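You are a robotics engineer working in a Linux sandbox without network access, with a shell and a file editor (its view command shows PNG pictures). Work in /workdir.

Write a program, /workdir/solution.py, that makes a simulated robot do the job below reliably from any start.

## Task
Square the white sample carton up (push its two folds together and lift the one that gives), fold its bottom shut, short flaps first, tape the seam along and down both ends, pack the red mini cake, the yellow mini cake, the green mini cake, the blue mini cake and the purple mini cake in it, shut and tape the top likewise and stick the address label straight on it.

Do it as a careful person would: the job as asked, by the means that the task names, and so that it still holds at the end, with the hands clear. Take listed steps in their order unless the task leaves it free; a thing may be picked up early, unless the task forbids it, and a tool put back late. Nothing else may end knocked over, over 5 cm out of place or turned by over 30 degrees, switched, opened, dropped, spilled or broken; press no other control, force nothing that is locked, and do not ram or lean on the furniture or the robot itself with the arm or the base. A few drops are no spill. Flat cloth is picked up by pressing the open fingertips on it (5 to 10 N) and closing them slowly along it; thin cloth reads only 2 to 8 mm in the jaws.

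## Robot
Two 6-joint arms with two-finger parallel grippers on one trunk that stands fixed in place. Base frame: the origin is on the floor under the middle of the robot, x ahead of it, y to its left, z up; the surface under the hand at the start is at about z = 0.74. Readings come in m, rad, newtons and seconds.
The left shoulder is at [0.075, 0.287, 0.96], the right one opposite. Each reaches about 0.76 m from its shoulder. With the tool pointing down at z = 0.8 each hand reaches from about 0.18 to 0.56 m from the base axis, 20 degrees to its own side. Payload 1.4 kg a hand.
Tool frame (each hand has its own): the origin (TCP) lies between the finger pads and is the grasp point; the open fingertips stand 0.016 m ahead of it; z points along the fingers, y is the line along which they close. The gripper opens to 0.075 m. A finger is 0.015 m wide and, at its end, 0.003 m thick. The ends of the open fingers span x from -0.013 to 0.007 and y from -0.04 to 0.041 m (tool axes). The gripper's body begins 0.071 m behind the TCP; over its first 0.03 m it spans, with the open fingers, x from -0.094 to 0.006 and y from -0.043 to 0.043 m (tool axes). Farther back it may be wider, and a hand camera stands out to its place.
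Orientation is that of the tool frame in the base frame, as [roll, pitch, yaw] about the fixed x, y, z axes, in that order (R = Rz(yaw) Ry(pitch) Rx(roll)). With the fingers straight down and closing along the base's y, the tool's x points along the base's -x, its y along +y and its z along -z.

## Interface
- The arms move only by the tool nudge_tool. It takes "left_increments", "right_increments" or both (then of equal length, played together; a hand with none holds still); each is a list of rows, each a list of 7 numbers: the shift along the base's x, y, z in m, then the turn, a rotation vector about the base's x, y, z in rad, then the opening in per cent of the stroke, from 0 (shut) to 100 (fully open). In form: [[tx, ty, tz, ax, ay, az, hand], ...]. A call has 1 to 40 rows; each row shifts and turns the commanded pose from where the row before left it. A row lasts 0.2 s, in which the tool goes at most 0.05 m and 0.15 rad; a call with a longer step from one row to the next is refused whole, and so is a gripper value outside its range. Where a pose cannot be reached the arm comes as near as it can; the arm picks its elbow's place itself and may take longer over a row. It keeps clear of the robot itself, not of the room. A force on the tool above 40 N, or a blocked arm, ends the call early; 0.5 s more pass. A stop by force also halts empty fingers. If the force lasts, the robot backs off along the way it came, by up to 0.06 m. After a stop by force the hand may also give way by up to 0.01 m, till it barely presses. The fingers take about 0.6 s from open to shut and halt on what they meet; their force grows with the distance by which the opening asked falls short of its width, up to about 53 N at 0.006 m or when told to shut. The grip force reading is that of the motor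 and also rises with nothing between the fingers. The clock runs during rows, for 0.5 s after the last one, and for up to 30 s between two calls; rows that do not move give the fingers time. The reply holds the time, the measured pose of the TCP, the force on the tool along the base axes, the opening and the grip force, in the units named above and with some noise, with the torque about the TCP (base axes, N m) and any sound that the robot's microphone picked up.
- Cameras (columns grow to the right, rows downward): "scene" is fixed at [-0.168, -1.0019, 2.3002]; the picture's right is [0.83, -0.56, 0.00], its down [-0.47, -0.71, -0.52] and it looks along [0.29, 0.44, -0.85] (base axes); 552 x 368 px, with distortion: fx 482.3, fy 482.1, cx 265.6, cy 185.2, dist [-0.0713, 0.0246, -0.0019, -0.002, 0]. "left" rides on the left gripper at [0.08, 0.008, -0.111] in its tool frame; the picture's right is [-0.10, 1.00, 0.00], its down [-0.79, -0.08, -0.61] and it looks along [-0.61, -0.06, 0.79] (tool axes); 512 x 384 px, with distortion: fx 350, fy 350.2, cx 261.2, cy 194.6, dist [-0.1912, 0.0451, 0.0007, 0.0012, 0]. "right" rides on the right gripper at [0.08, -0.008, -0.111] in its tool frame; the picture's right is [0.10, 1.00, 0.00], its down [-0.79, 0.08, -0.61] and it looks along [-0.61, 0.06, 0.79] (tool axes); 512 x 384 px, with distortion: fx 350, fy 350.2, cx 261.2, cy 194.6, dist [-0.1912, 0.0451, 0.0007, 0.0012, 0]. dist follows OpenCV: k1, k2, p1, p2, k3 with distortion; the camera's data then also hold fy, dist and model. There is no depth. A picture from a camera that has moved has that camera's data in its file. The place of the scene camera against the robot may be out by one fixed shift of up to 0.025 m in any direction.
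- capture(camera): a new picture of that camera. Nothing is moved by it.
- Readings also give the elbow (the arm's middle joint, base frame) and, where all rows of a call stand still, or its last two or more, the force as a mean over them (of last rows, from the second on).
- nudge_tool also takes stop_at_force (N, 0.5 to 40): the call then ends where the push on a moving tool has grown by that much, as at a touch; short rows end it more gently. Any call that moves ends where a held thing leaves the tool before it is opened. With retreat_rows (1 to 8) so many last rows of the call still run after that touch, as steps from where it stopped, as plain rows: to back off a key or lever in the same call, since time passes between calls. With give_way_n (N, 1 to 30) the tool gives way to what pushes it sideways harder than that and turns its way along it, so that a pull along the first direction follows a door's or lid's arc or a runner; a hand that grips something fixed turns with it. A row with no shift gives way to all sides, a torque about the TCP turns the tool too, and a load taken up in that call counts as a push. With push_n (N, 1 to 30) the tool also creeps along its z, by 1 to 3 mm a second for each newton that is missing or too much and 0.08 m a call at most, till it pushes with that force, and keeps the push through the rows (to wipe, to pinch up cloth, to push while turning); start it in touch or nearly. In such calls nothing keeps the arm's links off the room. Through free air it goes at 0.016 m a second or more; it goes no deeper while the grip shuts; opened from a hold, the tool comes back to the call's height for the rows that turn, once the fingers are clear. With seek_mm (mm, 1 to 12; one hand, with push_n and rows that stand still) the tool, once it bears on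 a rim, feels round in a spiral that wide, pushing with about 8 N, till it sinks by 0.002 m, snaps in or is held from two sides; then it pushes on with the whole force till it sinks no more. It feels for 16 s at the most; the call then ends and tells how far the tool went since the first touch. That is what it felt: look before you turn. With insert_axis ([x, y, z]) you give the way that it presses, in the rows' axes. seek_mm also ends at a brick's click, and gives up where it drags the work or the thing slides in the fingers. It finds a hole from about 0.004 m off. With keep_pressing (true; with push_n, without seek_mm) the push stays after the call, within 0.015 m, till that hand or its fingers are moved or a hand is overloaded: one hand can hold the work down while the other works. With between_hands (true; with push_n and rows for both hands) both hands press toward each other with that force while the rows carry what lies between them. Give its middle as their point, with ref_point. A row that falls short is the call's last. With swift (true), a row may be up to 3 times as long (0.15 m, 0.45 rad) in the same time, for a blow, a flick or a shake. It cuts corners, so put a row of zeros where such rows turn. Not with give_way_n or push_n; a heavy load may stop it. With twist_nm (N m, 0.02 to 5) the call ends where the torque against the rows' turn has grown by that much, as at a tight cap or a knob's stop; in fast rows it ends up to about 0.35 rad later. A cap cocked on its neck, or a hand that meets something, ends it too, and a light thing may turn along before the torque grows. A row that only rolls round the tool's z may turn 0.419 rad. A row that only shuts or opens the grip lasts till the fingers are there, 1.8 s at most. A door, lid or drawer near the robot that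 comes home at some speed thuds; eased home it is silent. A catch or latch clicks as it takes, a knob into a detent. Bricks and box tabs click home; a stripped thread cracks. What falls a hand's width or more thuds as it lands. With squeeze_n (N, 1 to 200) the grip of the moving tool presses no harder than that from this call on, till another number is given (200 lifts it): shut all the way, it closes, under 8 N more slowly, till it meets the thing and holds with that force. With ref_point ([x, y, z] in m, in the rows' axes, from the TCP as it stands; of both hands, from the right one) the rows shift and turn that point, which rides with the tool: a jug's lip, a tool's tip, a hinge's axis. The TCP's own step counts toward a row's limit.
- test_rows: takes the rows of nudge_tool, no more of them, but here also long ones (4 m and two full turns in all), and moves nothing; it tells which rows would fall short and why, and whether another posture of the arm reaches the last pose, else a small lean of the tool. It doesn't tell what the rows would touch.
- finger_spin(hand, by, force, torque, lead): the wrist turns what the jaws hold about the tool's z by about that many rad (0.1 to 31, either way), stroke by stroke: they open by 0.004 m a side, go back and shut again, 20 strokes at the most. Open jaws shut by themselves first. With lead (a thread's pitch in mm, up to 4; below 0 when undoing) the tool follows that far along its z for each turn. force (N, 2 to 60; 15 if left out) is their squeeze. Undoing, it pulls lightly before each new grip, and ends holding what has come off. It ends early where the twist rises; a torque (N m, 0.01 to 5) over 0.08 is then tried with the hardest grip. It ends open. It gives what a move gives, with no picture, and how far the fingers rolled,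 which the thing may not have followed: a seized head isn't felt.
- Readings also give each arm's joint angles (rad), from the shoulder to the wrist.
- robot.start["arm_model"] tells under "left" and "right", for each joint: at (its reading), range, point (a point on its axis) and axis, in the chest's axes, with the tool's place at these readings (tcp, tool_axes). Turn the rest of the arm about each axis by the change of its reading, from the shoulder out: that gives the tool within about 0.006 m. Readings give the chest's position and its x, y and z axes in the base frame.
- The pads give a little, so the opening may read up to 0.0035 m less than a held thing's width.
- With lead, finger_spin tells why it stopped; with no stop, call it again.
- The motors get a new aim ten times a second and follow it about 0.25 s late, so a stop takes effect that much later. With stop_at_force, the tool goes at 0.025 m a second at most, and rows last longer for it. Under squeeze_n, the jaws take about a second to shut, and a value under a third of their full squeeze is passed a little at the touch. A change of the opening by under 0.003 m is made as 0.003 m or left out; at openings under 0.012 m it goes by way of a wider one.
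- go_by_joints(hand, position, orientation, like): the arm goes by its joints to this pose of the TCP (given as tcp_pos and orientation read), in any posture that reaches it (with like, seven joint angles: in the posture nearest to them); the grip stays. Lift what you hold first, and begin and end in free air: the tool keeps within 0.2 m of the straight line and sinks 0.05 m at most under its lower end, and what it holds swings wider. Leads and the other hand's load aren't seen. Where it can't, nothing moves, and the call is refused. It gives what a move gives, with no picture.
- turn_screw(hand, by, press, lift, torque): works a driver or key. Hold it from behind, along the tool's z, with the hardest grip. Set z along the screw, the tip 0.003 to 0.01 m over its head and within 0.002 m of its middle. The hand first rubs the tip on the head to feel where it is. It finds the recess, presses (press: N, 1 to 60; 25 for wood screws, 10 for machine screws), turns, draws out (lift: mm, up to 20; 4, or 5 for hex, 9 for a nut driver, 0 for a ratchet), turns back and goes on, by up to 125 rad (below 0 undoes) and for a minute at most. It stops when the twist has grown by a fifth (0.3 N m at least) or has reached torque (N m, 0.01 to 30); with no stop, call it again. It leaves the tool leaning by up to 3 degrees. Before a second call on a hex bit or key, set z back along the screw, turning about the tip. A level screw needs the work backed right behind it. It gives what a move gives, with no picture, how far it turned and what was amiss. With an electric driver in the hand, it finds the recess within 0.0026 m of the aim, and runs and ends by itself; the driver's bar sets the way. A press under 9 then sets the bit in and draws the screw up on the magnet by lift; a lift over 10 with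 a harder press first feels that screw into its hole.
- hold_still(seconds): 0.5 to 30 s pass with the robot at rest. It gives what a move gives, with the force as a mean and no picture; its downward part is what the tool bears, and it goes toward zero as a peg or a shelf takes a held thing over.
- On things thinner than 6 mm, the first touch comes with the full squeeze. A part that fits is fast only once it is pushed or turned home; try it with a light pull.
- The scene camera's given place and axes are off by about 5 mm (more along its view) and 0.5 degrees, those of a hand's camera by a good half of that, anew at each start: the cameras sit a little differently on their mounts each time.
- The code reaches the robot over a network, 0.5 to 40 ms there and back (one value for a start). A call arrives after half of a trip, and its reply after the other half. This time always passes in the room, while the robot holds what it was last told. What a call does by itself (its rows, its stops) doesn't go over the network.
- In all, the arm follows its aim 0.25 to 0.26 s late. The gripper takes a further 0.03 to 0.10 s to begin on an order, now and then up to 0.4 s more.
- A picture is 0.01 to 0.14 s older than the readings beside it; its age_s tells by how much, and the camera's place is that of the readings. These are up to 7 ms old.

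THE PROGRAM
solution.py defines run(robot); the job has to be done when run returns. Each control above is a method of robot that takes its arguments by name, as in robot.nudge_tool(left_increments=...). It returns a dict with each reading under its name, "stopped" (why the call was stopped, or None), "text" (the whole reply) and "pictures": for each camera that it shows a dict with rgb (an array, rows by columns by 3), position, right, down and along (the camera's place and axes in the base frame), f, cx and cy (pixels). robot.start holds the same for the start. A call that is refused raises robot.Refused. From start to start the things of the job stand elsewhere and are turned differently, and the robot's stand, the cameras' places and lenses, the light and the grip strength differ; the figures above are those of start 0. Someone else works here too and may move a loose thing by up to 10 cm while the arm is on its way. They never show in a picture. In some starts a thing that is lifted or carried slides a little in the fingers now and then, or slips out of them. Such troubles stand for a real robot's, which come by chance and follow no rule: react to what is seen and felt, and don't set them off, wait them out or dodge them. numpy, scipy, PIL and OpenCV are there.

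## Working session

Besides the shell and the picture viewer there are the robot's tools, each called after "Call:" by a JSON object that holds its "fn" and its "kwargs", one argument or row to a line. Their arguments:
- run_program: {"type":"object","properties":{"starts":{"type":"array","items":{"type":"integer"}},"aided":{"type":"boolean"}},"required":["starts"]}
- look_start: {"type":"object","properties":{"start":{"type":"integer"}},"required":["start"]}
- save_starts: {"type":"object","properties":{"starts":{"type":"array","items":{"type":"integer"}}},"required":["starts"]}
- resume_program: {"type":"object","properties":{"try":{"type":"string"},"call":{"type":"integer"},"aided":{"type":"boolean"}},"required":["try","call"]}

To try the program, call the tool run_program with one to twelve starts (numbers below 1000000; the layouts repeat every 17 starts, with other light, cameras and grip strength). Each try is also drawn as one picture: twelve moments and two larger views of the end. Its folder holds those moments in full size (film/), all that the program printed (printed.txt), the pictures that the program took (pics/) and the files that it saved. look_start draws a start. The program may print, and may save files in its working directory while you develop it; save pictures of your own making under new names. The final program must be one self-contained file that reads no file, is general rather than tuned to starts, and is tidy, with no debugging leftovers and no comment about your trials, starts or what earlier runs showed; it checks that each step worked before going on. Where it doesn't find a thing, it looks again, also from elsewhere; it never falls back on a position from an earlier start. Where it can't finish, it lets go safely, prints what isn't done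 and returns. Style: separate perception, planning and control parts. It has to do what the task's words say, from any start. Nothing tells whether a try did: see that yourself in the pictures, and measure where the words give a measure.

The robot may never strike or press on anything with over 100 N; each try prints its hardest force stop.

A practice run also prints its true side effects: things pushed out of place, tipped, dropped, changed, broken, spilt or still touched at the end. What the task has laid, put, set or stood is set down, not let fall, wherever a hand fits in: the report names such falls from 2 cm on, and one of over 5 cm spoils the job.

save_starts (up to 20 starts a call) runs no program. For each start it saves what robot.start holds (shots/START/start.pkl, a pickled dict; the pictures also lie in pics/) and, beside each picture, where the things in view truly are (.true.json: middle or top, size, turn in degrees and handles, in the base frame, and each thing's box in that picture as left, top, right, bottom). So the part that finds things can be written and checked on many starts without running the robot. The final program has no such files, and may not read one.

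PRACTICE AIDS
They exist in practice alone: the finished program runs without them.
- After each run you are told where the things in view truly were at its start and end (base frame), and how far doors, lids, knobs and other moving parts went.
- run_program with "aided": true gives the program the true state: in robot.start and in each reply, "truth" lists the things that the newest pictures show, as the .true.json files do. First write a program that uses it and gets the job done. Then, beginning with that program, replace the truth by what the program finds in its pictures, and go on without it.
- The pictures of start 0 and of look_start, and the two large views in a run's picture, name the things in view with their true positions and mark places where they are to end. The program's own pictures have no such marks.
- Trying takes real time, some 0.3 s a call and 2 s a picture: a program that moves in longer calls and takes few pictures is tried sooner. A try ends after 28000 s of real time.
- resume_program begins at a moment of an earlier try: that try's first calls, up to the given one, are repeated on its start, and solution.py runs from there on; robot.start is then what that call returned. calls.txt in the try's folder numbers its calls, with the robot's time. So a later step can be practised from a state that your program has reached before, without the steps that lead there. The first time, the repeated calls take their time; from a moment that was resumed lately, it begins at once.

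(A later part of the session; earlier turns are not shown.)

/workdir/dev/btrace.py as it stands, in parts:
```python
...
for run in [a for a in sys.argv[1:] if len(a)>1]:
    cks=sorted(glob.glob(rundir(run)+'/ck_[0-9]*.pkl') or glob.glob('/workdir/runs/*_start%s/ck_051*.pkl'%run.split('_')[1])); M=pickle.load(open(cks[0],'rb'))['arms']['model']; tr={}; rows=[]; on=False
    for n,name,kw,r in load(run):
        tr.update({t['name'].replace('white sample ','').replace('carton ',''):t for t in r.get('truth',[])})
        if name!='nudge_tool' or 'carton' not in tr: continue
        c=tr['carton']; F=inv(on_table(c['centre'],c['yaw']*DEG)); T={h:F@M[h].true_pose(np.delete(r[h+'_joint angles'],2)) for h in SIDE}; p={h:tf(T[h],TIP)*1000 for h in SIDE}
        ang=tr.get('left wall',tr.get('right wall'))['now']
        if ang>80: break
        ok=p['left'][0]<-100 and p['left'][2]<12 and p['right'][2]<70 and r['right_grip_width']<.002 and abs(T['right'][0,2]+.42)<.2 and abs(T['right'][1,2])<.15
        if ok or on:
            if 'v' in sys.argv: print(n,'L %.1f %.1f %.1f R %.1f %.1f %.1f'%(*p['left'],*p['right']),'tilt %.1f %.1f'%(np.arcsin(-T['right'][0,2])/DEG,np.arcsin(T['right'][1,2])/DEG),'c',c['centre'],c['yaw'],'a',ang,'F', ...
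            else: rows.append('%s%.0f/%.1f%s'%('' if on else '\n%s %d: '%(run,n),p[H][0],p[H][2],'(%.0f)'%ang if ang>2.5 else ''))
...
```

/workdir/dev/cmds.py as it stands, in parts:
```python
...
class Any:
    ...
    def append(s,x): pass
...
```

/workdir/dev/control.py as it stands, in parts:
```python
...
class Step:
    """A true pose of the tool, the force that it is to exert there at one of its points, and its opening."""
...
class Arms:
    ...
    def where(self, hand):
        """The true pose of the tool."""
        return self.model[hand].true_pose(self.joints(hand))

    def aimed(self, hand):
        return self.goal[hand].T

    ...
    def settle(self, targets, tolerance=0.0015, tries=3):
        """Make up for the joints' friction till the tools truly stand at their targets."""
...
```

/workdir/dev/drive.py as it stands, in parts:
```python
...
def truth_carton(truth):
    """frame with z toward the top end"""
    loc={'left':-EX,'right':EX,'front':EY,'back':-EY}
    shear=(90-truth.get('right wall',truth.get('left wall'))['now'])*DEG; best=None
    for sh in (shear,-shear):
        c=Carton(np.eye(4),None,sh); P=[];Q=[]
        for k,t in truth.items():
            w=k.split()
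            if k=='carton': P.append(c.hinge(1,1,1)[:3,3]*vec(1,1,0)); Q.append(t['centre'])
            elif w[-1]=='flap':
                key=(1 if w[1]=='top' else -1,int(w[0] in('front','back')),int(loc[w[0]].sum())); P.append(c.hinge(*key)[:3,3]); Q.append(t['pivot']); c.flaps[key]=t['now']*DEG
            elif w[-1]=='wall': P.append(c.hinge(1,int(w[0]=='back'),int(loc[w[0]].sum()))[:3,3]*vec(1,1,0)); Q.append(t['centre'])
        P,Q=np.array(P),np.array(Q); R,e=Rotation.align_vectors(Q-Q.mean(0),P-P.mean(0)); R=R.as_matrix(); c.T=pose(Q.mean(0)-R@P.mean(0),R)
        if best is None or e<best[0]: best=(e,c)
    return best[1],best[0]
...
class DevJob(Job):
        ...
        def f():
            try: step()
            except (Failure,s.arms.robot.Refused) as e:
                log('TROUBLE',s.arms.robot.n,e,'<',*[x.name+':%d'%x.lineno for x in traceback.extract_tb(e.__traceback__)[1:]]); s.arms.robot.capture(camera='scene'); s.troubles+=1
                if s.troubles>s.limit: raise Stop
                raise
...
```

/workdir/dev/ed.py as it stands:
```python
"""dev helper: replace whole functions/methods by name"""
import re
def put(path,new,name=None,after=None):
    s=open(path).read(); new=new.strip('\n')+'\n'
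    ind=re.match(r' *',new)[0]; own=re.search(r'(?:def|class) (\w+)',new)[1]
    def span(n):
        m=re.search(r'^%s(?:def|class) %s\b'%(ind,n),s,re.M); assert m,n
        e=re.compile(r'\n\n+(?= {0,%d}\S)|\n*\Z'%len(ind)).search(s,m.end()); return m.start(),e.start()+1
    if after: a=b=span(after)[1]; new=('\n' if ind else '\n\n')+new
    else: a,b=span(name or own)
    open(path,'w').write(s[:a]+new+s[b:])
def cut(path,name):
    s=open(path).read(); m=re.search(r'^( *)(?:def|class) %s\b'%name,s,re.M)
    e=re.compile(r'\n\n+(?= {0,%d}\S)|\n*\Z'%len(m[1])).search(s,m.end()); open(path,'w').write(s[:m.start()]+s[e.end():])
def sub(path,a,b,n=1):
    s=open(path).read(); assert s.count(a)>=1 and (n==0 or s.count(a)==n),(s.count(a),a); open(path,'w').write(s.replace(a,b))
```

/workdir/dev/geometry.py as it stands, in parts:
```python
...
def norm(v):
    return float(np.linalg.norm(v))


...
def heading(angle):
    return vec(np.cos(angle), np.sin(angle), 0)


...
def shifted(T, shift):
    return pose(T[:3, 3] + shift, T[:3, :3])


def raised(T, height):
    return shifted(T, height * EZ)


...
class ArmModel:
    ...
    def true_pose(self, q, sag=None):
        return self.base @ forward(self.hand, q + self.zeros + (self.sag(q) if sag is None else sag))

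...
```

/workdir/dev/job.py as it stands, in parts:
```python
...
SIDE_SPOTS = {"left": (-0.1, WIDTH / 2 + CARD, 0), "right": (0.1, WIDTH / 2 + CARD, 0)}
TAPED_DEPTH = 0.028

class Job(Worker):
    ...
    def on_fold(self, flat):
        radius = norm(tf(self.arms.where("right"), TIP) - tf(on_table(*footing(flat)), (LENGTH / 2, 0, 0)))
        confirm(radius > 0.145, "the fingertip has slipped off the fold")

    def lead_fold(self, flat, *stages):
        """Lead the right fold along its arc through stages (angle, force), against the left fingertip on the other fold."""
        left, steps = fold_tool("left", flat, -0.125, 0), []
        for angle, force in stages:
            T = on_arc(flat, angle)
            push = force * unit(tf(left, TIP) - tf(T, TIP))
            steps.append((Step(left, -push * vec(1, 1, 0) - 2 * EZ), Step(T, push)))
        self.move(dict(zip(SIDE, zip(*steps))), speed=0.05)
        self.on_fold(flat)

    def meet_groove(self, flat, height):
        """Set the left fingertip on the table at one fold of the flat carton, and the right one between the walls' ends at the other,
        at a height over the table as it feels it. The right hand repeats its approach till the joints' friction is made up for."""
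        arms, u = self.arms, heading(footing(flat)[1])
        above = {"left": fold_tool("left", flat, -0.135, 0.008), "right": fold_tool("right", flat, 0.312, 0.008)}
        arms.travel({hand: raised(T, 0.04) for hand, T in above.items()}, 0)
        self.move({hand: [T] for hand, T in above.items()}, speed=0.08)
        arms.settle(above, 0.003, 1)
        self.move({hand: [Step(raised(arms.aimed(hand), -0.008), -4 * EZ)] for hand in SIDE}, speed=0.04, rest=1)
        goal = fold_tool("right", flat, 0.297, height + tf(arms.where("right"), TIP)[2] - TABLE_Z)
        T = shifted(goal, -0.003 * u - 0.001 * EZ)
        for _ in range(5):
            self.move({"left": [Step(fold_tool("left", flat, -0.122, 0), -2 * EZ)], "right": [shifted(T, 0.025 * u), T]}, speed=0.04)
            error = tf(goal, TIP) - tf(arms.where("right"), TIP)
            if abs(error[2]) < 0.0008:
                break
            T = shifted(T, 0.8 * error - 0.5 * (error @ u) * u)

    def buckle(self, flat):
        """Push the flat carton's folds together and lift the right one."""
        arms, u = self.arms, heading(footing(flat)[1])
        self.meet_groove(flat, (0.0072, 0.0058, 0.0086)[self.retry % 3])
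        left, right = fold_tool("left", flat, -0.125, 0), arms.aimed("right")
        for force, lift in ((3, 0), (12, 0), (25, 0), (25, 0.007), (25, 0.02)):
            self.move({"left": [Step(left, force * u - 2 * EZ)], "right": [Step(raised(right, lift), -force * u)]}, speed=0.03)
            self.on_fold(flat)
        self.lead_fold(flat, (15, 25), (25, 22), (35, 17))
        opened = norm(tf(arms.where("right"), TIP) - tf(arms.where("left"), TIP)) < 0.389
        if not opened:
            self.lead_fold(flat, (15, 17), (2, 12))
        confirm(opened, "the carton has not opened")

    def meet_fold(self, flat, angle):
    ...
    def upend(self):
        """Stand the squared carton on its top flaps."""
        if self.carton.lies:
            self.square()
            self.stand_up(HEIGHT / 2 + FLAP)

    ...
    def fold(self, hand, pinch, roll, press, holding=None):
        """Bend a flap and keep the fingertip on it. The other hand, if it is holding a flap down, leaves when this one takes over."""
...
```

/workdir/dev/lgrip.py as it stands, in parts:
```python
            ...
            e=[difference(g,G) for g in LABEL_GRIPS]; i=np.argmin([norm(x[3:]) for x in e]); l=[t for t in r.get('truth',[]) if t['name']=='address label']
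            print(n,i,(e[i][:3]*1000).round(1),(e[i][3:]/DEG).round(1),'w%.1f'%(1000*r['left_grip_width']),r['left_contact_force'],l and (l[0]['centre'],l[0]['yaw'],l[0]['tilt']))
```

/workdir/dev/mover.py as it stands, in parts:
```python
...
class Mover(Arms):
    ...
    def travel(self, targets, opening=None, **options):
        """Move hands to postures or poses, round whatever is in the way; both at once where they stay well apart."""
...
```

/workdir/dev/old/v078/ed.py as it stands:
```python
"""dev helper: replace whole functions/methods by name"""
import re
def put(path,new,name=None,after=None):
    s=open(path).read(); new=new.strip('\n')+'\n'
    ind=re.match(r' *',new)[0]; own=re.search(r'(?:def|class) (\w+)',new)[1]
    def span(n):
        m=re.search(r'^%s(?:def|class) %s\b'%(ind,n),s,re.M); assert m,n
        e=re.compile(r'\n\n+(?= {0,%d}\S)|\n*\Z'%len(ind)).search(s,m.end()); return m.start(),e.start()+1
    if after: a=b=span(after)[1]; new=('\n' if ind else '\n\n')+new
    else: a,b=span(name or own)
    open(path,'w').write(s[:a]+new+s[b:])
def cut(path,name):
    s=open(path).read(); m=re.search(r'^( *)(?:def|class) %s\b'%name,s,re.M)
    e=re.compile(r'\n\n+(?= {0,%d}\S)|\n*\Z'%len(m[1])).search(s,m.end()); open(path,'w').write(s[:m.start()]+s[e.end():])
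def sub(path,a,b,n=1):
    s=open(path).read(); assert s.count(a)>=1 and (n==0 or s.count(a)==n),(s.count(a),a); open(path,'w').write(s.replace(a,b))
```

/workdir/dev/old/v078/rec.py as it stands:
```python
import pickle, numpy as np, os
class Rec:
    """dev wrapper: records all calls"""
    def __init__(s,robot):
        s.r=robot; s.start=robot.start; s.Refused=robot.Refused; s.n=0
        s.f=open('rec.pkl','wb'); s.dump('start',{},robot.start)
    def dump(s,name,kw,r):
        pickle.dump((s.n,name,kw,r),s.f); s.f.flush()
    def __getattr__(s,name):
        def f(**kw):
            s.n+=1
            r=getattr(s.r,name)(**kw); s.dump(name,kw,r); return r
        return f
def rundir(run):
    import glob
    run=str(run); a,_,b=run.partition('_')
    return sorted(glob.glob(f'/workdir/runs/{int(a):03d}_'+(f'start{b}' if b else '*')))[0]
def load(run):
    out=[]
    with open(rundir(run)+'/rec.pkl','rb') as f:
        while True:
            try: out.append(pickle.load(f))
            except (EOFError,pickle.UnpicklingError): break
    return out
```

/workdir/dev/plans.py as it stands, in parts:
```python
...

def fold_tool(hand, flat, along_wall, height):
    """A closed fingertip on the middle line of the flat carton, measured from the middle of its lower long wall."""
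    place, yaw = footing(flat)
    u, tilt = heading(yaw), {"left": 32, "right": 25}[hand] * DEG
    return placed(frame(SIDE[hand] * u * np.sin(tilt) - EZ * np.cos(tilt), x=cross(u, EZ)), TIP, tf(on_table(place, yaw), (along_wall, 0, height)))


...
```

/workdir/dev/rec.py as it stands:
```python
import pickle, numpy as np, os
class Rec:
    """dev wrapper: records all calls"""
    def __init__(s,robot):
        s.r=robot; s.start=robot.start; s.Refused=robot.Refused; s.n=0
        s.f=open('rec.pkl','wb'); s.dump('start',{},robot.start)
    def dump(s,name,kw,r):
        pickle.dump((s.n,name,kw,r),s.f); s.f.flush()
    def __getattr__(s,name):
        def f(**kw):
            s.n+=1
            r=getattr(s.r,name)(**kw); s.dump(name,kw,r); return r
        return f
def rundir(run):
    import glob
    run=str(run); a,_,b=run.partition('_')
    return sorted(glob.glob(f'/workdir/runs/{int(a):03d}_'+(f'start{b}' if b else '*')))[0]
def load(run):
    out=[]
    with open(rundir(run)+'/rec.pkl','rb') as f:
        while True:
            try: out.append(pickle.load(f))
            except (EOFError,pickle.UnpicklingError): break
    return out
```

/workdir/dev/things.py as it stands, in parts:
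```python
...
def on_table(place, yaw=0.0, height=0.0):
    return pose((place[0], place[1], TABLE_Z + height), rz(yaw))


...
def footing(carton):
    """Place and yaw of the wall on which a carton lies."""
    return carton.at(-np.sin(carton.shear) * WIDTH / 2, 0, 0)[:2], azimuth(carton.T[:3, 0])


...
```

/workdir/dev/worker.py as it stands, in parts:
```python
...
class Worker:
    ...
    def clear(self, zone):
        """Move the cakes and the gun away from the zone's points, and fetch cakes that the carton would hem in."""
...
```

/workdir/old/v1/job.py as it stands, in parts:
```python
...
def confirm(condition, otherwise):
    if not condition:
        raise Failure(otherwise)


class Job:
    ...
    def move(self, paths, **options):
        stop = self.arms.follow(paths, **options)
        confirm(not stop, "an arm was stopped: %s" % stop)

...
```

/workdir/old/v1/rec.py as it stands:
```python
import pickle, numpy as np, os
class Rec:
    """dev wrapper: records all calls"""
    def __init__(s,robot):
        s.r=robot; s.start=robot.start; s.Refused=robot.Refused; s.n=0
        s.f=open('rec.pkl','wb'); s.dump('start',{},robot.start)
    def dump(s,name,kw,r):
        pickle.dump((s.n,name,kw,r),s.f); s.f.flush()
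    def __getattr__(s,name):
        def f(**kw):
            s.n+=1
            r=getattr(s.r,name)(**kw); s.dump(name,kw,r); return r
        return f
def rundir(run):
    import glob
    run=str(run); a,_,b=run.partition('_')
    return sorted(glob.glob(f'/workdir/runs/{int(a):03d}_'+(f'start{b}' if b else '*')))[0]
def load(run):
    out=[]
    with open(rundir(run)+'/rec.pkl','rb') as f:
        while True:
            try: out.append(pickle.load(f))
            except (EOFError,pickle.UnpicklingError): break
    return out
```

```bash
cd /workdir/dev; export OMP_NUM_THREADS=1 OPENBLAS_NUM_THREADS=1; cat > btab.py <<'E'
"""btab.py RUN_S...: buckle attempts: heights over felt table"""
from drive import *
from rec import load, rundir
for run in sys.argv[1:]:
    try:
        cks=sorted(glob.glob(rundir(run)+'/ck_[0-9]*.pkl') or glob.glob('/workdir/runs/*_start%s/ck_051*.pkl'%run.split('_')[1])); M=pickle.load(open(cks[0],'rb'))['arms']['model']
    except Exception as e: print(run,'skip'); continue
    tr={}; seq=[]; out=[]
    def flush():
        if len(seq)>3:
            k=min(range(min(4,len(seq))),key=lambda i:seq[i][2][2]+100*(seq[i][2][0]<302)); l0,r0=seq[k][1][2],seq[k][2][2]
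            print(run,seq[0][0],'felt %.1f %.1f |'%(l0,r0),' '.join('%.0f,%.0f/%.0f,%.1f%s'%(L[0],L[2]-l0,R[0],R[2]-r0,'(%.0f)'%a if a>2.5 else '') for n,L,R,a in seq[k+1:][-7:]))
        seq.clear()
    for n,name,kw,r in load(run):
        tr.update({t['name'].replace('white sample ','').replace('carton ',''):t for t in r.get('truth',[])})
        if name!='nudge_tool' or 'carton' not in tr: continue
        c=tr['carton']; F=inv(on_table(c['centre'],c['yaw']*DEG)); T={h:F@M[h].true_pose(np.delete(r[h+'_joint angles'],2)) for h in SIDE}; p={h:tf(T[h],TIP)*1000 for h in SIDE}
        ang=tr.get('left wall',tr.get('right wall'))['now']
        if ang>80: break
        ok=p['left'][0]<-100 and p['left'][2]<12 and p['right'][2]<70 and r['right_grip_width']<.002 and abs(T['right'][0,2]+.42)<.2 and abs(T['right'][1,2])<.15
        if ok or seq: seq.append((n,p['left'],p['right'],ang))
        if not ok: flush()
    flush()
E
ls -d /workdir/runs/0[78]*/rec.pkl | sed 's/.*runs\/0\([0-9]*\)_start\([0-9]*\).*/\1_\2/' | tr '\n' ' ' > /tmp/runs.txt; cat /tmp/runs.txt; echo; ./py btab.py $(cat /tmp/runs.txt); grep -n "^CARD\|^LENGTH\|^FLAT" things.py
```

```text
70_120 70_124 71_120 71_124 72_136 72_146 73_143 73_148 74_141 74_151 78_147 78_149 79_149 80_149 81_149 82_150 82_163 83_201 83_209 83_222 83_238 84_238 85_255 85_256 85_257 85_260 85_267 85_271 
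71_120 83 felt -1.1 -1.8 | -132,1/291,7.4 -121,0/287,9.7 -117,2/284,11.0 -112,4/280,13.1(3) -112,4/280,17.5(4) -112,4/277,34.4(10) -117,2/249,104.4(37)
71_124 104 felt -1.1 -1.6 | -133,1/293,6.9 -119,3/288,8.4 -117,4/285,11.3 -113,6/281,12.6(3) -114,6/281,14.9(3) -114,6/280,26.8(8) -117,4/251,102.6(36)
72_136 92 felt -3.7 -1.6 | -135,1/292,7.5 -121,4/287,9.4 -118,5/284,12.4(3) -114,7/280,14.6(4) -114,7/281,15.4(4) -115,7/280,28.2(8) -118,5/254,99.1(34)
72_146 107 felt -2.6 -1.8 | -128,1/296,6.6 -115,4/291,8.7 -113,4/288,13.9(4) -108,6/283,15.6(4) -108,6/283,17.3(5) -108,6/281,35.0(11) -110,3/249,110.7(40)
73_143 80 felt -2.6 -3.6 | -131,1/292,7.2 -120,3/287,9.3 -117,5/284,11.6(3) -113,7/281,9.6 -113,6/280,10.9 -113,7/281,23.7(7) -117,5/254,99.5(34)
73_148 109 felt -4.1 -5.4 | -135,1/290,7.9 -121,4/286,9.9 -118,6/283,12.0 -114,6/280,12.8 -114,6/281,13.1(3) -114,7/280,24.0(6) -118,5/249,104.9(37)
74_141 104 felt -1.5 -1.4 | -129,1/292,7.0 -120,3/288,7.9 -117,5/285,11.2(3) -114,7/280,14.4(4) -114,6/280,17.2(4) -114,6/279,29.9(9) -117,4/251,102.9(36)
74_151 97 felt -2.3 -1.0 | -131,0/294,7.3 -122,4/285,10.1 -119,4/283,10.3 -115,6/278,13.9(3) -115,7/277,18.9(5) -115,7/276,37.1(11) -119,4/249,103.7(36)
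78_147 104 felt -2.0 -0.9 | -133,2/291,7.6 -120,3/289,9.7 -116,5/286,11.4 -112,7/281,13.3(3) -112,7/281,15.9(4) -112,7/280,29.0(8) -115,4/251,103.8(36)
78_149 95 felt -5.0 -8.4 | -130,0/293,6.7 -119,3/288,9.3 -117,4/284,13.0(3) -113,6/279,14.5(4) -113,6/280,17.9(5) -113,6/279,30.5(9) -117,4/240,119.6(43)
82_150 92 felt -2.3 -0.7 | -132,1/293,6.7 -119,3/291,8.4 -117,4/287,12.2(3) -113,6/282,10.4 -114,6/281,13.0(3) -114,6/282,21.7(6) -117,4/253,103.2(36)
82_163 106 felt -2.6 -1.3 | -130,0/297,1.8 -130,0/297,5.8 -130,0/297,7.9 -116,3/292,12.7 -113,3/289,12.0 -63,63/124,57.1
82_163 143 felt -3.2 -1.3 | -128,1/298,5.8 -116,1/293,8.9 -113,3/289,10.0 -108,5/284,11.3(3) -108,5/284,18.4(5) -108,5/282,36.8(12) -112,3/247,113.7(41)
83_201 107 felt -0.8 -0.5 | -132,1/293,7.1 -119,3/291,8.5 -116,5/287,11.9(3) -113,8/282,9.6 -113,6/282,10.5 -113,8/282,20.1(5) -117,5/257,96.6(33)
83_209 105 felt -0.1 -2.9 | -133,1/293,6.9 -119,1/287,9.6 -117,3/284,10.6 -113,5/280,13.7(3) -113,5/280,20.9(5) -113,5/278,36.7(11) -116,3/249,106.2(37)
83_222 84 felt -1.9 -0.4 | -138,1/290,6.0 -121,2/287,8.9 -117,2/284,10.5 -112,4/280,12.3(3) -112,4/281,18.9(5) -112,4/278,34.6(10) -116,3/252,103.0(36)
83_238 91 felt -3.2 -2.1 | -135,1/293,7.1 -122,4/287,10.2 -119,5/283,11.4 -115,7/279,12.3 -115,7/280,12.9 -115,8/279,25.4(7) -119,5/251,103.1(36)
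85_255 96 felt -4.7 -4.0 | -136,-0/290,1.2 -136,-0/290,5.3 -136,-0/291,7.4 -121,5/286,10.8 -118,6/281,12.6 -53,81/149,65.6
85_255 132 felt -5.0 -3.4 | -139,1/293,-0.3 -138,1/291,3.2 -138,1/292,6.9 -138,1/292,4.9 -138,1/292,6.4 -121,7/287,7.9 -61,38/249,27.6
85_255 171 felt -4.9 -3.5 | -136,2/293,1.2 -136,2/293,6.7 -136,2/293,9.3 -122,8/280,13.7 -80,37/232,32.7
85_255 199 felt -4.8 -4.0 | -134,1/295,1.4 -134,1/292,4.6 -134,1/294,7.0 -122,5/287,9.0 -118,7/284,12.0 -115,11/281,9.5 61,98/262,50.3
85_255 241 felt -5.5 -3.7 | -136,1/296,1.1 -136,1/292,2.5 -136,1/293,4.9 -136,1/293,6.5 -121,6/288,8.1 -59,37/250,29.6
85_255 270 felt -4.8 -4.0 | -134,0/293,0.5 -134,0/294,8.0 -122,4/287,11.5 -103,33/210,30.4
85_256 83 felt -1.5 -1.7 | -132,1/292,7.3 -119,3/288,10.4 -116,4/285,11.0 -112,5/280,13.7(3) -112,5/280,16.1(4) -113,5/279,34.1(10) -115,3/249,106.3(38)
85_257 90 felt -1.1 -1.3 | -129,1/293,6.6 -119,3/290,5.8 -117,5/286,6.4 -113,7/283,4.8 -114,8/283,5.4 -114,9/283,14.5 -115,5/278,82.4
85_257 101 felt 10.2 4.5 | -144,37/286,5.6
85_257 132 felt -0.9 -1.4 | -130,1/293,6.5 -120,4/289,6.9 -116,5/286,7.8 -112,7/282,12.2 -113,6/282,14.4 -113,6/282,25.2 -113,5/277,89.6
85_257 143 felt 10.1 4.5 | -145,39/287,4.9
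85_257 166 felt -0.6 -1.0 | -129,1/295,3.1 -130,1/294,6.4 -129,1/296,8.8 -120,4/290,12.1 -117,3/287,12.7 -84,77/98,69.8
85_257 207 felt -1.5 -0.9 | -131,1/293,7.1 -117,3/290,9.7 -114,5/287,11.4(3) -109,6/283,15.7(4) -109,6/282,18.0(5) -109,6/280,36.2(11) -112,4/253,103.4(36)
85_260 103 felt 0.8 -0.7 | -131,1/290,7.5 -119,2/287,8.9 -116,3/284,10.0 -112,4/279,13.2(3) -112,4/279,19.1(5) -112,4/276,38.0(11) -115,3/249,103.8(36)
85_267 118 felt -0.9 -2.9 | -134,1/291,7.1 -121,4/289,8.4 -119,5/285,10.9(3) -115,9/282,8.5 -115,9/282,9.9 -115,9/283,17.0(5) -118,5/258,95.4(33)
85_271 104 felt -3.9 -2.3 | -130,3/295,7.3 -118,4/289,10.8 -114,5/286,12.7 -109,9/284,10.9 -110,8/284,11.7 -111,8/284,17.1(4) -114,6/261,92.1(31)
7:LENGTH, WIDTH, HEIGHT, FLAP, CARD = 0.2435, 0.1735, 0.101, 0.086, 0.0035
12:FLAT = 88 * DEG
```

```bash
cd /workdir/dev; export OMP_NUM_THREADS=1 OPENBLAS_NUM_THREADS=1; cat > /tmp/x.py <<'E'
from drive import *
from rec import load, rundir
for run in sys.argv[1:]:
    cks=sorted(glob.glob(rundir(run)+'/ck_[0-9]*upend.pkl'))
    if not cks: continue
    M=pickle.load(open(cks[0],'rb'))['arms']['model']; tr={}; seq=[]
    for n,name,kw,r in load(run):
        tr.update({t['name'].replace('white sample ','').replace('carton ',''):t for t in r.get('truth',[])})
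        if name!='nudge_tool' or 'carton' not in tr: continue
        c=tr['carton']; F=inv(on_table(c['centre'],c['yaw']*DEG)); W={h:M[h].true_pose(np.delete(r[h+'_joint angles'],2)) for h in SIDE}; T={h:F@W[h] for h in SIDE}; p={h:tf(T[h],TIP)*1000 for h in SIDE}
        ang=tr.get('left wall',tr.get('right wall'))['now']
        if ang>80: break
        ok=p['left'][0]<-100 and p['left'][2]<12 and p['right'][2]<70 and r['right_grip_width']<.002 and abs(T['right'][0,2]+.42)<.2 and abs(T['right'][1,2])<.15
        if ok: seq.append((n,W,F,p,r))
        elif seq:
            if len(seq)>4:
                ck=[f for f in cks if int(f.split('ck_')[1][:3])<seq[0][0]][-1]; flat=pickle.load(open(ck,'rb'))['arms']['things']['carton']; N=inv(on_table(*footing(flat)))
                k=[i for i,s in enumerate(seq) if s[3]['left'][0]>-124][0]
                sh=(seq[0][2]@inv(seq[k][2]))[0,3]*1000
                print(run,'contact if unshifted L %.1f R %.1f'%tuple(tf(N@seq[k][1][h],TIP)[0]*1000-sh for h in SIDE),'shift %.0f -> %.0f'%(sh,(seq[0][2]@inv(seq[-1][2]))[0,3]*1000),'maxF',[round(max(norm(s[4][h+'_contact_force']) for s in seq)) for h in SIDE],'Fz left',[round(s[4]['left_contact_force'][2]) for s in seq[k-1:]], 'iters',k)
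            seq=[]
E
./py /tmp/x.py $(cat /tmp/runs.txt)
```

```text
71_120 contact if unshifted L -116.5 R 291.1 shift -4 -> -4 maxF [22, 24] Fz left [2, 4, 1, 1, 1, 0] iters 5
71_124 contact if unshifted L -115.8 R 291.2 shift -5 -> -4 maxF [24, 21] Fz left [3, 1, 1, 2, 2, 1] iters 5
72_136 contact if unshifted L -116.8 R 291.0 shift -6 -> -5 maxF [24, 24] Fz left [3, 2, 0, 2, 1, 0] iters 7
72_146 contact if unshifted L -115.4 R 290.9 shift -4 -> -4 maxF [25, 25] Fz left [2, 1, 3, 3, 2, 0] iters 4
73_143 contact if unshifted L -116.9 R 290.0 shift -5 -> -3 maxF [22, 25] Fz left [3, 1, 1, 3, 1, 2] iters 5
73_148 contact if unshifted L -115.2 R 291.9 shift -5 -> -4 maxF [21, 23] Fz left [3, 0, 0, 1, 0, 1] iters 5
74_141 contact if unshifted L -116.8 R 291.2 shift -4 -> -4 maxF [26, 26] Fz left [3, 2, 2, 1, 1, 1] iters 4
74_151 contact if unshifted L -121.1 R 286.8 shift 0 -> 0 maxF [24, 24] Fz left [3, 0, 3, 3, 2, 2] iters 5
78_147 contact if unshifted L -115.6 R 293.0 shift -5 -> -5 maxF [28, 24] Fz left [2, 1, 1, 3, 2, 1] iters 5
78_149 contact if unshifted L -116.9 R 290.5 shift -4 -> -4 maxF [22, 27] Fz left [2, 1, 1, 1, 2, 1] iters 5
82_150 contact if unshifted L -116.3 R 294.0 shift -6 -> -5 maxF [27, 22] Fz left [3, 1, 2, 3, 2, 1] iters 4
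82_163 contact if unshifted L -117.3 R 289.9 shift -4 -> -4 maxF [13, 10] Fz left [3, 2, 1] iters 5
82_163 contact if unshifted L -117.9 R 291.3 shift -6 -> -6 maxF [22, 23] Fz left [2, 2, 3, 2, 2, 0] iters 5
83_201 contact if unshifted L -116.2 R 293.3 shift -5 -> -1 maxF [24, 20] Fz left [4, 4, 2, 2, 2, 1] iters 5
83_209 contact if unshifted L -116.2 R 290.6 shift -5 -> -5 maxF [27, 23] Fz left [4, 3, 0, 2, 1, 0] iters 6
83_222 contact if unshifted L -115.8 R 292.1 shift -5 -> -6 maxF [21, 23] Fz left [4, 1, 2, 0, 2, 0] iters 7
83_238 contact if unshifted L -118.7 R 289.9 shift -3 -> -1 maxF [20, 23] Fz left [4, 0, 2, 0, 1, 1] iters 4
85_255 contact if unshifted L -116.2 R 291.2 shift -5 -> -5 maxF [6, 9] Fz left [3, 0, 1] iters 5
85_255 contact if unshifted L -116.8 R 291.1 shift -6 -> -6 maxF [7, 11] Fz left [3, 1] iters 8
85_255 contact if unshifted L -118.3 R 284.1 shift -3 -> -3 maxF [7, 11] Fz left [2, 1] iters 5
85_255 contact if unshifted L -118.5 R 290.1 shift -4 -> -3 maxF [17, 19] Fz left [2, -1, 2, -2] iters 5
85_255 contact if unshifted L -117.5 R 291.2 shift -5 -> -5 maxF [6, 9] Fz left [3, 2] iters 6
85_255 contact if unshifted L -119.1 R 289.5 shift -4 -> -4 maxF [6, 8] Fz left [3, -1] iters 4
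85_256 contact if unshifted L -114.9 R 292.0 shift -4 -> -4 maxF [25, 23] Fz left [1, 0, 3, 2, 2, 1] iters 5
85_257 contact if unshifted L -116.8 R 292.2 shift -4 -> 1 maxF [24, 25] Fz left [2, 3, 1, 3, 1, 0] iters 5
85_257 contact if unshifted L -118.0 R 291.2 shift -5 -> -5 maxF [24, 25] Fz left [3, 2, 1, 2, 2, 2] iters 5
85_257 contact if unshifted L -119.7 R 289.7 shift -2 -> -3 maxF [12, 14] Fz left [4, 1, 2] iters 5
85_257 contact if unshifted L -114.8 R 292.8 shift -5 -> -5 maxF [24, 22] Fz left [2, 0, 1, 3, 2, 2] iters 6
85_260 contact if unshifted L -113.7 R 291.6 shift -6 -> -6 maxF [22, 23] Fz left [3, 1, 2, 3, 2, 1] iters 5
85_267 contact if unshifted L -116.4 R 293.3 shift -6 -> -2 maxF [23, 22] Fz left [4, 2, 0, 0, 2, 0] iters 5
85_271 contact if unshifted L -117.1 R 290.1 shift -5 -> 3 maxF [25, 22] Fz left [2, 1, 2, 1, 1, 1] iters 5
```

```bash
cd /workdir/dev; export OMP_NUM_THREADS=1 OPENBLAS_NUM_THREADS=1; cp job.py /workdir/tmp/job_085.py; cat > /tmp/x.py <<'E'
from ed import *
put('/workdir/dev/job.py','''    def meet_groove(self, flat, height):
        """Set the left fingertip on the table as a stop for one fold of the flat carton, and push the right one between the walls' ends
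        at the other, at a height over the table as it feels it. The right hand repeats its approach till the joints' friction is made up for."""
        arms, u = self.arms, heading(footing(flat)[1])
        above = {"left": raised(fold_stop(flat), 0.01), "right": fold_tool("right", flat, 0.312, 0.008)}
        arms.travel({hand: raised(T, 0.04) for hand, T in above.items()}, 0)
        self.move({hand: [T] for hand, T in above.items()}, speed=0.08)
        arms.settle(above, 0.002, 2)
        self.move({"left": [raised(arms.aimed("left"), -0.02)], "right": [Step(raised(arms.aimed("right"), -0.008), -4 * EZ)]}, speed=0.04, rest=1)
        goal = fold_tool("right", flat, 0.287, height + tf(arms.where("right"), TIP)[2] - TABLE_Z)
        T = goal
        for _ in range(7):
            self.move({"left": [Step(fold_stop(flat), -STOP_FORCE * EZ)], "right": [shifted(T, 0.035 * u), T, Step(T, -3 * u)]}, speed=0.04)
            error = tf(goal, TIP) - tf(arms.where("right"), TIP)
            if abs(error[2]) < 0.0009:
                break
            T = shifted(T, np.clip(0.7 * (error - (error @ u) * u), -0.004, 0.004))
''')
put('/workdir/dev/job.py','''    def buckle(self, flat):
        """Push the flat carton's folds together and lift the right one."""
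        arms, u = self.arms, heading(footing(flat)[1])
        self.meet_groove(flat, (0.0087, 0.0078, 0.0096)[self.retry % 3])
        right = arms.aimed("right")
        for force, lift in ((12, 0), (25, 0), (25, 0.007), (25, 0.02)):
            self.move({"left": [Step(fold_stop(flat), force * u - STOP_FORCE * EZ)], "right": [Step(raised(right, lift), -force * u)]}, speed=0.03)
            self.on_fold(flat)
        self.lead_fold(flat, (15, 25), (25, 22), (35, 17))
        opened = norm(tf(arms.where("right"), TIP) - tf(arms.where("left"), TIP)) < 0.389
        if not opened:
            self.lead_fold(flat, (15, 17), (2, 12))
        confirm(opened, "the carton has not opened")
''')
sub('/workdir/dev/job.py','left, steps = fold_tool("left", flat, -0.125, 0), []','left, steps = fold_stop(flat), []',1)
sub('/workdir/dev/job.py','-push * vec(1, 1, 0) - 2 * EZ','-push * vec(1, 1, 0) - min(STOP_FORCE, force / 2) * EZ',1)
sub('/workdir/dev/job.py','TAPED_DEPTH = 0.028','STOP_FORCE, TAPED_DEPTH = 6, 0.028',1)
put('/workdir/dev/plans.py','''def fold_stop(flat):
    """The left hand on the table beside the carton's left fold."""
    return fold_tool("left", flat, -0.124, 0)
''',after='fold_tool')
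E
./py /tmp/x.py; grep -n -A4 "def fold_stop" plans.py; sed -n 60,110p job.py; cat da.sh; time ./da.sh upend 3 0
```

```text
61:def fold_stop(flat):
62-    """The left hand on the table beside the carton's left fold."""
63-    return fold_tool("left", flat, -0.124, 0)
64-
65-
        radius = norm(tf(self.arms.where("right"), TIP) - tf(on_table(*footing(flat)), (LENGTH / 2, 0, 0)))
        confirm(radius > 0.145, "the fingertip has slipped off the fold")

    def lead_fold(self, flat, *stages):
        """Lead the right fold along its arc through stages (angle, force), against the left fingertip on the other fold."""
        left, steps = fold_stop(flat), []
        for angle, force in stages:
            T = on_arc(flat, angle)
            push = force * unit(tf(left, TIP) - tf(T, TIP))
            steps.append((Step(left, -push * vec(1, 1, 0) - min(STOP_FORCE, force / 2) * EZ), Step(T, push)))
        self.move(dict(zip(SIDE, zip(*steps))), speed=0.05)
        self.on_fold(flat)

    def meet_groove(self, flat, height):
        """Set the left fingertip on the table as a stop for one fold of the flat carton, and push the right one between the walls' ends
        at the other, at a height over the table as it feels it. The right hand repeats its approach till the joints' friction is made up for."""
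        arms, u = self.arms, heading(footing(flat)[1])
        above = {"left": raised(fold_stop(flat), 0.01), "right": fold_tool("right", flat, 0.312, 0.008)}
        arms.travel({hand: raised(T, 0.04) for hand, T in above.items()}, 0)
        self.move({hand: [T] for hand, T in above.items()}, speed=0.08)
        arms.settle(above, 0.002, 2)
        self.move({"left": [raised(arms.aimed("left"), -0.02)], "right": [Step(raised(arms.aimed("right"), -0.008), -4 * EZ)]}, speed=0.04, rest=1)
        goal = fold_tool("right", flat, 0.287, height + tf(arms.where("right"), TIP)[2] - TABLE_Z)
        T = goal
        for _ in range(7):
            self.move({"left": [Step(fold_stop(flat), -STOP_FORCE * EZ)], "right": [shifted(T, 0.035 * u), T, Step(T, -3 * u)]}, speed=0.04)
            error = tf(goal, TIP) - tf(arms.where("right"), TIP)
            if abs(error[2]) < 0.0009:
                break
            T = shifted(T, np.clip(0.7 * (error - (error @ u) * u), -0.004, 0.004))

    def buckle(self, flat):
        """Push the flat carton's folds together and lift the right one."""
        arms, u = self.arms, heading(footing(flat)[1])
        self.meet_groove(flat, (0.0087, 0.0078, 0.0096)[self.retry % 3])
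        right = arms.aimed("right")
        for force, lift in ((12, 0), (25, 0), (25, 0.007), (25, 0.02)):
            self.move({"left": [Step(fold_stop(flat), force * u - STOP_FORCE * EZ)], "right": [Step(raised(right, lift), -force * u)]}, speed=0.03)
            self.on_fold(flat)
        self.lead_fold(flat, (15, 25), (25, 22), (35, 17))
        opened = norm(tf(arms.where("right"), TIP) - tf(arms.where("left"), TIP)) < 0.389
        if not opened:
            self.lead_fold(flat, (15, 17), (2, 12))
        confirm(opened, "the carton has not opened")

    def meet_fold(self, flat, angle):
        """Set the fingertips on both folds of a carton that stands partly open."""
        arms, u = self.arms, heading(footing(flat)[1])
        left, right = fold_tool("left", flat, -0.137, 0), on_arc(flat, angle)
        outward = unit(heading(footing(flat)[1]) * np.cos(angle * DEG / 2) + EZ * np.sin(angle * DEG / 2))
        arms.travel({"left": raised(shifted(left, -0.01 * u), 0.04), "right": shifted(right, 0.04 * outward)}, 0)
#!/bin/bash
# da.sh until layouts...: dry runs, two at a time
export OMP_NUM_THREADS=1 OPENBLAS_NUM_THREADS=1; u=$1; shift
echo "$@" | tr ' ' '\n' | xargs -P2 -I{} /workdir/dev/py dryall.py $u {} | sort -n
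0 gun [ 0.4  -0.65] 4 carton [ 0.36 -0.23] -110 94s upend: square the carton 0.09; square the carton 0.09; stand the carton up 0.04; stand the carton up 0.04
3 gun [ 0.46 -0.62] 13 carton [ 0.37 -0.21] -87 116s upend: square the carton 0.06; stand the carton up 0.03; stand the carton up 0.03
real	0m6.267s
user	0m10.527s
sys	0m0.196s
```

```bash
cd /workdir/dev; cat worker.py
```

```text
from plans import *


# =====================================================================================
# Control: looking at the things and handling the loose ones
# =====================================================================================
SURVEY = {
    "left": [(-0.4, -0.4, 2.1, 1.3, 1.3, -1.6), (0.8, 0.1, 2.1, 1.1, 2.4, -1.0), (0.6, 0.3, 1.4, 1.2, 1.8, -0.8),
             (0.6, 0.1, 1.6, 1.0, 1.6, 0.4), (0.4, -0.4, 2.3, 0.4, 1.2, 1.7), (0.2, 0.0, 2.2, 0.3, 0.8, 1.4),
             (0.2, 0.4, 1.7, 1.3, 0.8, 1.6), (0.0, 0.0, 1.5, 1.4, 1.57, 0.0)],
    "right": [(0.7, -0.1, 2.2, 0.5, 2.4, -0.9), (0.0, -0.2, 2.2, 0.7, 2.3, -1.8), (-0.8, 0.4, 1.4, 1.3, 1.6, -1.1),
              (-0.8, 0.0, 2.1, 0.9, 0.9, 1.4), (-0.3, 0.0, 1.7, 1.3, 1.8, 1.6), (0.4, 0.2, 1.3, 1.4, 1.5, 1.5),
              (0.2, 0.3, 1.9, 0.8, 0.8, 1.8), (0.0, -0.1, 1.5, 1.3, 1.57, 0.0)]}
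SIGHT = {"left": unit(vec(0.25, -0.6, -0.75)), "right": unit(vec(0.4, 0.3, -0.85))}
LOOKOUTS = (("left", 0.4, 0.05), ("right", 0.42, -0.55), ("left", 0.6, 0.2), ("right", 0.3, -0.25), ("left", 0.62, -0.1),
            ("right", 0.65, -0.4), ("left", 0.3, 0.3), ("right", 0.45, -0.1))


def confirm(condition, otherwise):
    if not condition:
        raise Failure(otherwise)


class Worker:
    """Keeps track of where the things are, and takes and puts the loose ones."""

    def __init__(self, robot):
        self.arms = Mover(robot)
        self.things = self.arms.things
        self.palettes = {}
        self.seen = []      # the evidence of the last look
        self.guesses = []   # states in which the present motion may leave the carton
        self.loads = {}     # for a hand that holds something: its name, the thing where it lay, and the tool's pose in its frame
        self.gun_home = None

    @property
    def carton(self):
        return self.things["carton"]

    # ---- looking -------------------------------------------------------------------
    def survey(self):
        """Look over the whole table, calibrate the arms on it and find the things."""
        arms, views = self.arms, []
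        arms.swing({hand: [PARK[hand]] for hand in SIDE})
        for hand in SIDE:
            for posture in SURVEY[hand]:
                arms.jump(hand, vec(*posture))
                arms.rest()
                views.append(arms.look(hand))
            arms.jump(hand, PARK[hand])
        models, misfit = calibrate(views)
        confirm(misfit < 1.5, "the views of the table do not fit together")
        arms.adopt(models)
        self.palettes = {hand: Palette([view for view in views if view.hand == hand]) for hand in SIDE}
        self.things.update(find_things([Evidence(view, self.palettes[view.hand]) for view in views]))
        for name in SOUGHT:
            self.known(name)

    def look(self, hands, on_wood=None):
        self.arms.rest()
        self.seen = [Evidence(self.arms.look(hand), self.palettes[hand], self.arms.body(OTHER[hand]), on_wood) for hand in hands]
        return self.seen

    def view_from(self, hands, target, distance=0.42, sight=None):
        def viewpoints(hands):
            poses = {}
            for hand in hands:
                poses[hand] = plan_view(self.arms, hand, target, SIGHT[hand] if sight is None else sight, distance, poses.get(OTHER[hand]))
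            return poses

        try:
            self.arms.travel(viewpoints(hands), STROKE)
        except Failure:
            for hand in hands:
                self.arms.travel(viewpoints([hand]), STROKE)

    def look_for(self, name, thing):
        """Search the whole table for a thing, from more and more places."""
        evidences, others = [], [other for key, other in self.things.items() if key not in (name, "table")]
        for hand, x, y in LOOKOUTS:
            with contextlib.suppress(Failure):
                self.park(OTHER[hand])
                self.view_from([hand], vec(x, y, TABLE_Z), 0.5, vec(x - 0.2, 0, -0.7))
                evidences += self.look([hand])
                found = find_anywhere(thing, evidences, self.things["bench"], others)
                if found:
                    self.things[name] = found
                    return found
        raise Failure("the %s is not to be found" % (name + " cake" * (name in COLOURS)))

    def known(self, name):
        return self.things.get(name) or self.look_for(name, SOUGHT[name])

    def still_there(self, name, hand, tolerance, **options):
        """Measure a thing anew from where the hand is. One that does not show is no longer known."""
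        expected = self.things.pop(name)
        found = find(expected, self.look([hand]), **options)
        confirm(found, "the %s is gone from its place" % (name + " cake" * (name in COLOURS)))
        self.things[name] = found
        return separation(found, expected) < tolerance

    def see(self, name, hand, distance):
        for _ in range(3):
            self.view_from([hand], self.known(name).middle, distance)
            if self.still_there(name, hand, 0.04):
                break
        return self.things[name]

    def see_carton(self, *guesses, hands=tuple(SIDE)):
        """Measure the carton anew, and note loose things that have moved. The given hands are free to move for a good view."""
        guesses, self.guesses = guesses or self.guesses or [self.carton], []
        for _ in range(3):
            self.things["carton"] = guesses[0]
            self.view_from(hands, guesses[0].middle)
            self.look(SIDE, lambda points: np.abs(self.things["bench"].inside(points) - 0.25) < 0.25)
            self.things["carton"] = find_carton(guesses, self.seen)
            if norm(self.carton.middle - guesses[0].middle) < 0.05:
                break
            guesses = [self.carton]
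        if likeness(self.carton, self.seen) < 0.6:
            self.look_for("carton", self.carton)
        self.things.update(find_moved({name: self.things[name] for name in ("gun", *COLOURS) if name in self.things}, self.seen))
        return self.carton

    # ---- small motions -------------------------------------------------------------
    def park(self, *hands):
        away = [hand for hand in hands if np.abs(self.arms.posture(hand) - PARK[hand]).max() > 0.02]
        self.arms.travel({hand: PARK[hand] for hand in away})

    def move(self, paths, **options):
        stop = self.arms.follow(paths, **options)
        confirm(not stop, "an arm was stopped: %s" % stop)

    def go(self, hand, *path, **options):
        self.move({hand: path}, **options)

    def arrive(self, hand, T, **options):
        self.go(hand, T, **options)
        self.arms.settle({hand: T})

    def pinch(self, paths):
        """Hands come by the first pose of their paths to the second, and take a flap there."""
        arms, poses = self.arms, {hand: path[1] for hand, path in paths.items()}
        arms.travel({hand: path[0] for hand, path in paths.items()}, PINCH_OPENING)
        self.move({hand: [T] for hand, T in poses.items()}, speed=0.08)
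        arms.settle(poses, 0.003, 2)
        self.move({hand: [Step(arms.aimed(hand), opening=0)] for hand in poses}, rest=3)
        for hand in poses:
            confirm(0.0012 < arms.width(hand) < 0.009, "the %s hand has missed the flap" % hand)

    def withdraw(self, hand):
        """Open a hand and draw it back from whatever it touches."""
        arms, here = self.arms, self.arms.where(hand)
        arms.go(hand, here)
        arms.let_go(hand, min(STROKE, max(PINCH_OPENING, arms.width(hand) + 0.01)))
        for T in (raised(drawn_back(here, 0.04), 0.015), raised(drawn_back(here, 0.05), 0.08)):
            if arms.merits(hand, T, without=("carton",), alone=False) > 0:
                arms.go(hand, T)

    def recover(self):
        """After a trouble: stop pressing, put back what the hands still hold, draw them away and look at the carton."""
        arms = self.arms
        arms.follow({hand: [arms.where(hand)] for hand in self.loads or SIDE})
        for hand in list(self.loads):
            if arms.width(hand) < self.loads[hand][1].THICKNESS:
                del self.loads[hand]
            elif self.loads[hand][0] in COLOURS:
                arms.go(hand, raised(arms.where(hand), max(0, TABLE_Z + 0.24 - arms.where(hand)[2, 3])))
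        for hand in sorted(SIDE, key=lambda hand: hand not in self.loads):
            with contextlib.suppress(Failure):
                self.put_down(hand) if hand in self.loads else self.withdraw(hand)
        self.park(*(set(SIDE) - set(self.loads)))
        for hand in list(self.loads):
            self.put_down(hand)
        for hand in SIDE:
            arms.grip(hand, STROKE, 1, squeeze_n=200)
        if "carton" in self.things:
            self.see_carton(self.carton, *self.guesses)

    # ---- loose things --------------------------------------------------------------
    def lift(self, hand, name, grip, height, speed):
        thing = self.things.pop(name)
        self.loads[hand] = name, thing, grip
        self.arms.take(hand, carried(inv(grip), thing.BALLS), thing.MASS, tf(inv(grip), thing.CENTRE))
        self.go(hand, raised(thing.T @ grip, height), speed=speed)

    def put_down(self, hand, T=None):
        """Set what the hand holds on the table, with the tool at T or else where it was taken."""
        arms, (name, thing, grip) = self.arms, self.loads[hand]
        T = thing.T @ grip if T is None else T
        arms.travel({hand: raised(T, 0.05)}, speed=0.14, turn=0.5)
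        self.go(hand, raised(T, 0.015), speed=0.08)
        arms.settle({hand: raised(T, 0.015)}, 0.004, 1)
        self.go(hand, Step(raised(arms.aimed(hand), -0.016), -5 * thing.MASS * EZ, tf(inv(grip), thing.CENTRE)), speed=0.04)
        del self.loads[hand]
        self.things[name] = thing.moved_to(T @ inv(grip))
        arms.let_go(hand, min(STROKE, arms.width(hand) + 0.028))
        self.go(hand, raised(T, 0.06))
        arms.grip(hand, STROKE, 1, squeeze_n=200)

    def pick_cake(self, hand, name, tilt):
        """Take a cake with the given tilt of the tool."""
        arms, grips = self.arms, cake_grips([CAKE_TILTS[tilt]], CAKE_YAWS)
        for _ in range(3):
            cake = self.things[name]
            swing = np.abs(arms.model[hand].rough_joints(cake.T @ grips) - arms.posture(hand)).max(1)
            grip = best(grips, cake_merits(arms, hand, name, cake.T)[tilt], "take the %s cake" % name, 0.15, -0.005 * swing)
            arms.travel({hand: raised(cake.T @ grip, 0.06)}, CAKE_OPENING)
            if self.still_there(name, hand, 0.015):
                break
        T = self.things[name].T @ grip
        self.go(hand, raised(T, 0.04), raised(T, 0.002), speed=0.08)
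        arms.settle({hand: T})
        arms.grip(hand, 0, 8, squeeze_n=3)
        confirm(0.044 < arms.width(hand) < 0.06, "the %s cake is not in the hand" % name)
        self.lift(hand, name, grip, 0.07, 0.1)

    def move_cake(self, name, zone, tilts=None):
        hand, tilt, there = plan_cake_move(self.arms, name, zone, tilts)
        self.park(OTHER[hand])
        self.pick_cake(hand, name, tilt)
        self.put_down(hand, there)

    def take_gun(self, grip):
        arms = self.arms
        for _ in range(3):
            gun = self.see("gun", "right", 0.36)
            require(gun_merits(arms, gun, grip[None])[0], "take the tape gun")
            arms.travel({"right": raised(gun.T @ grip, 0.07)}, STROKE)
            if stays(gun, self.look(["right"])):
                break
        self.go("right", Step(raised(gun.T @ grip, 0.05), opening=0.05), gun.T @ grip, speed=0.08)
        arms.settle({"right": gun.T @ grip})
        arms.grip("right", 0, 5)
        confirm(0.017 < arms.width("right") < 0.031, "the tape gun is not in the hand")
        self.gun_home = self.gun_home or gun
        self.lift("right", "gun", grip, 0.05, 0.05)

    def move_gun(self, places, liking, taping=False):
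        grip, place = plan_gun_move(self.arms, self.things["gun"], places, liking, taping)
        self.take_gun(grip)
        self.put_down("right", place.T @ grip)

    def stage_gun(self):
        """Lay the gun so that the hand can take it for taping."""
        gun = self.known("gun")
        if gun_merits(self.arms, gun, TAPING_GRIP[None])[0] < 0.03:
            places = gun_places((22, 28, 34, 40))
            self.move_gun(places, [-separation(place, self.gun_home or gun) for place in places], True)

    def return_gun(self):
        home = self.gun_home
        if home and separation(self.known("gun"), home) > 0.02:
            nearer = unit((arm_base("right") - home.middle) * vec(1, 1, 0))
            self.move_gun([home.moved_to(shifted(home.T, shift * nearer)) for shift in (0, 0.012, 0.024)], (0, -1, -2))
            confirm(separation(self.see("gun", "right", 0.36), home) < 0.05, "the tape gun is not back in its place")

    def clear(self, zone):
        """Move the cakes and the gun away from the zone's points, and fetch cakes that the carton would hem in."""
        arms = self.arms
        for name in COLOURS:
            if self.known(name) and (clearance(arms, zone, [name]) < 0.012 or hemmed_in(arms, name)):
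                self.move_cake(name, zone)
        gun = self.known("gun")
        if clearance(arms, zone, ["gun"]) < 0.012:
            places = [place for place in gun_places((0, 12, 24, 30, 36)) if min(block.distance(zone).min() for block in place.blocks()) > 0.02]
            self.move_gun(places, [0.2 * (gun_merits(arms, place, TAPING_GRIP[None])[0] > 0.06) - separation(place, gun) for place in places])
```

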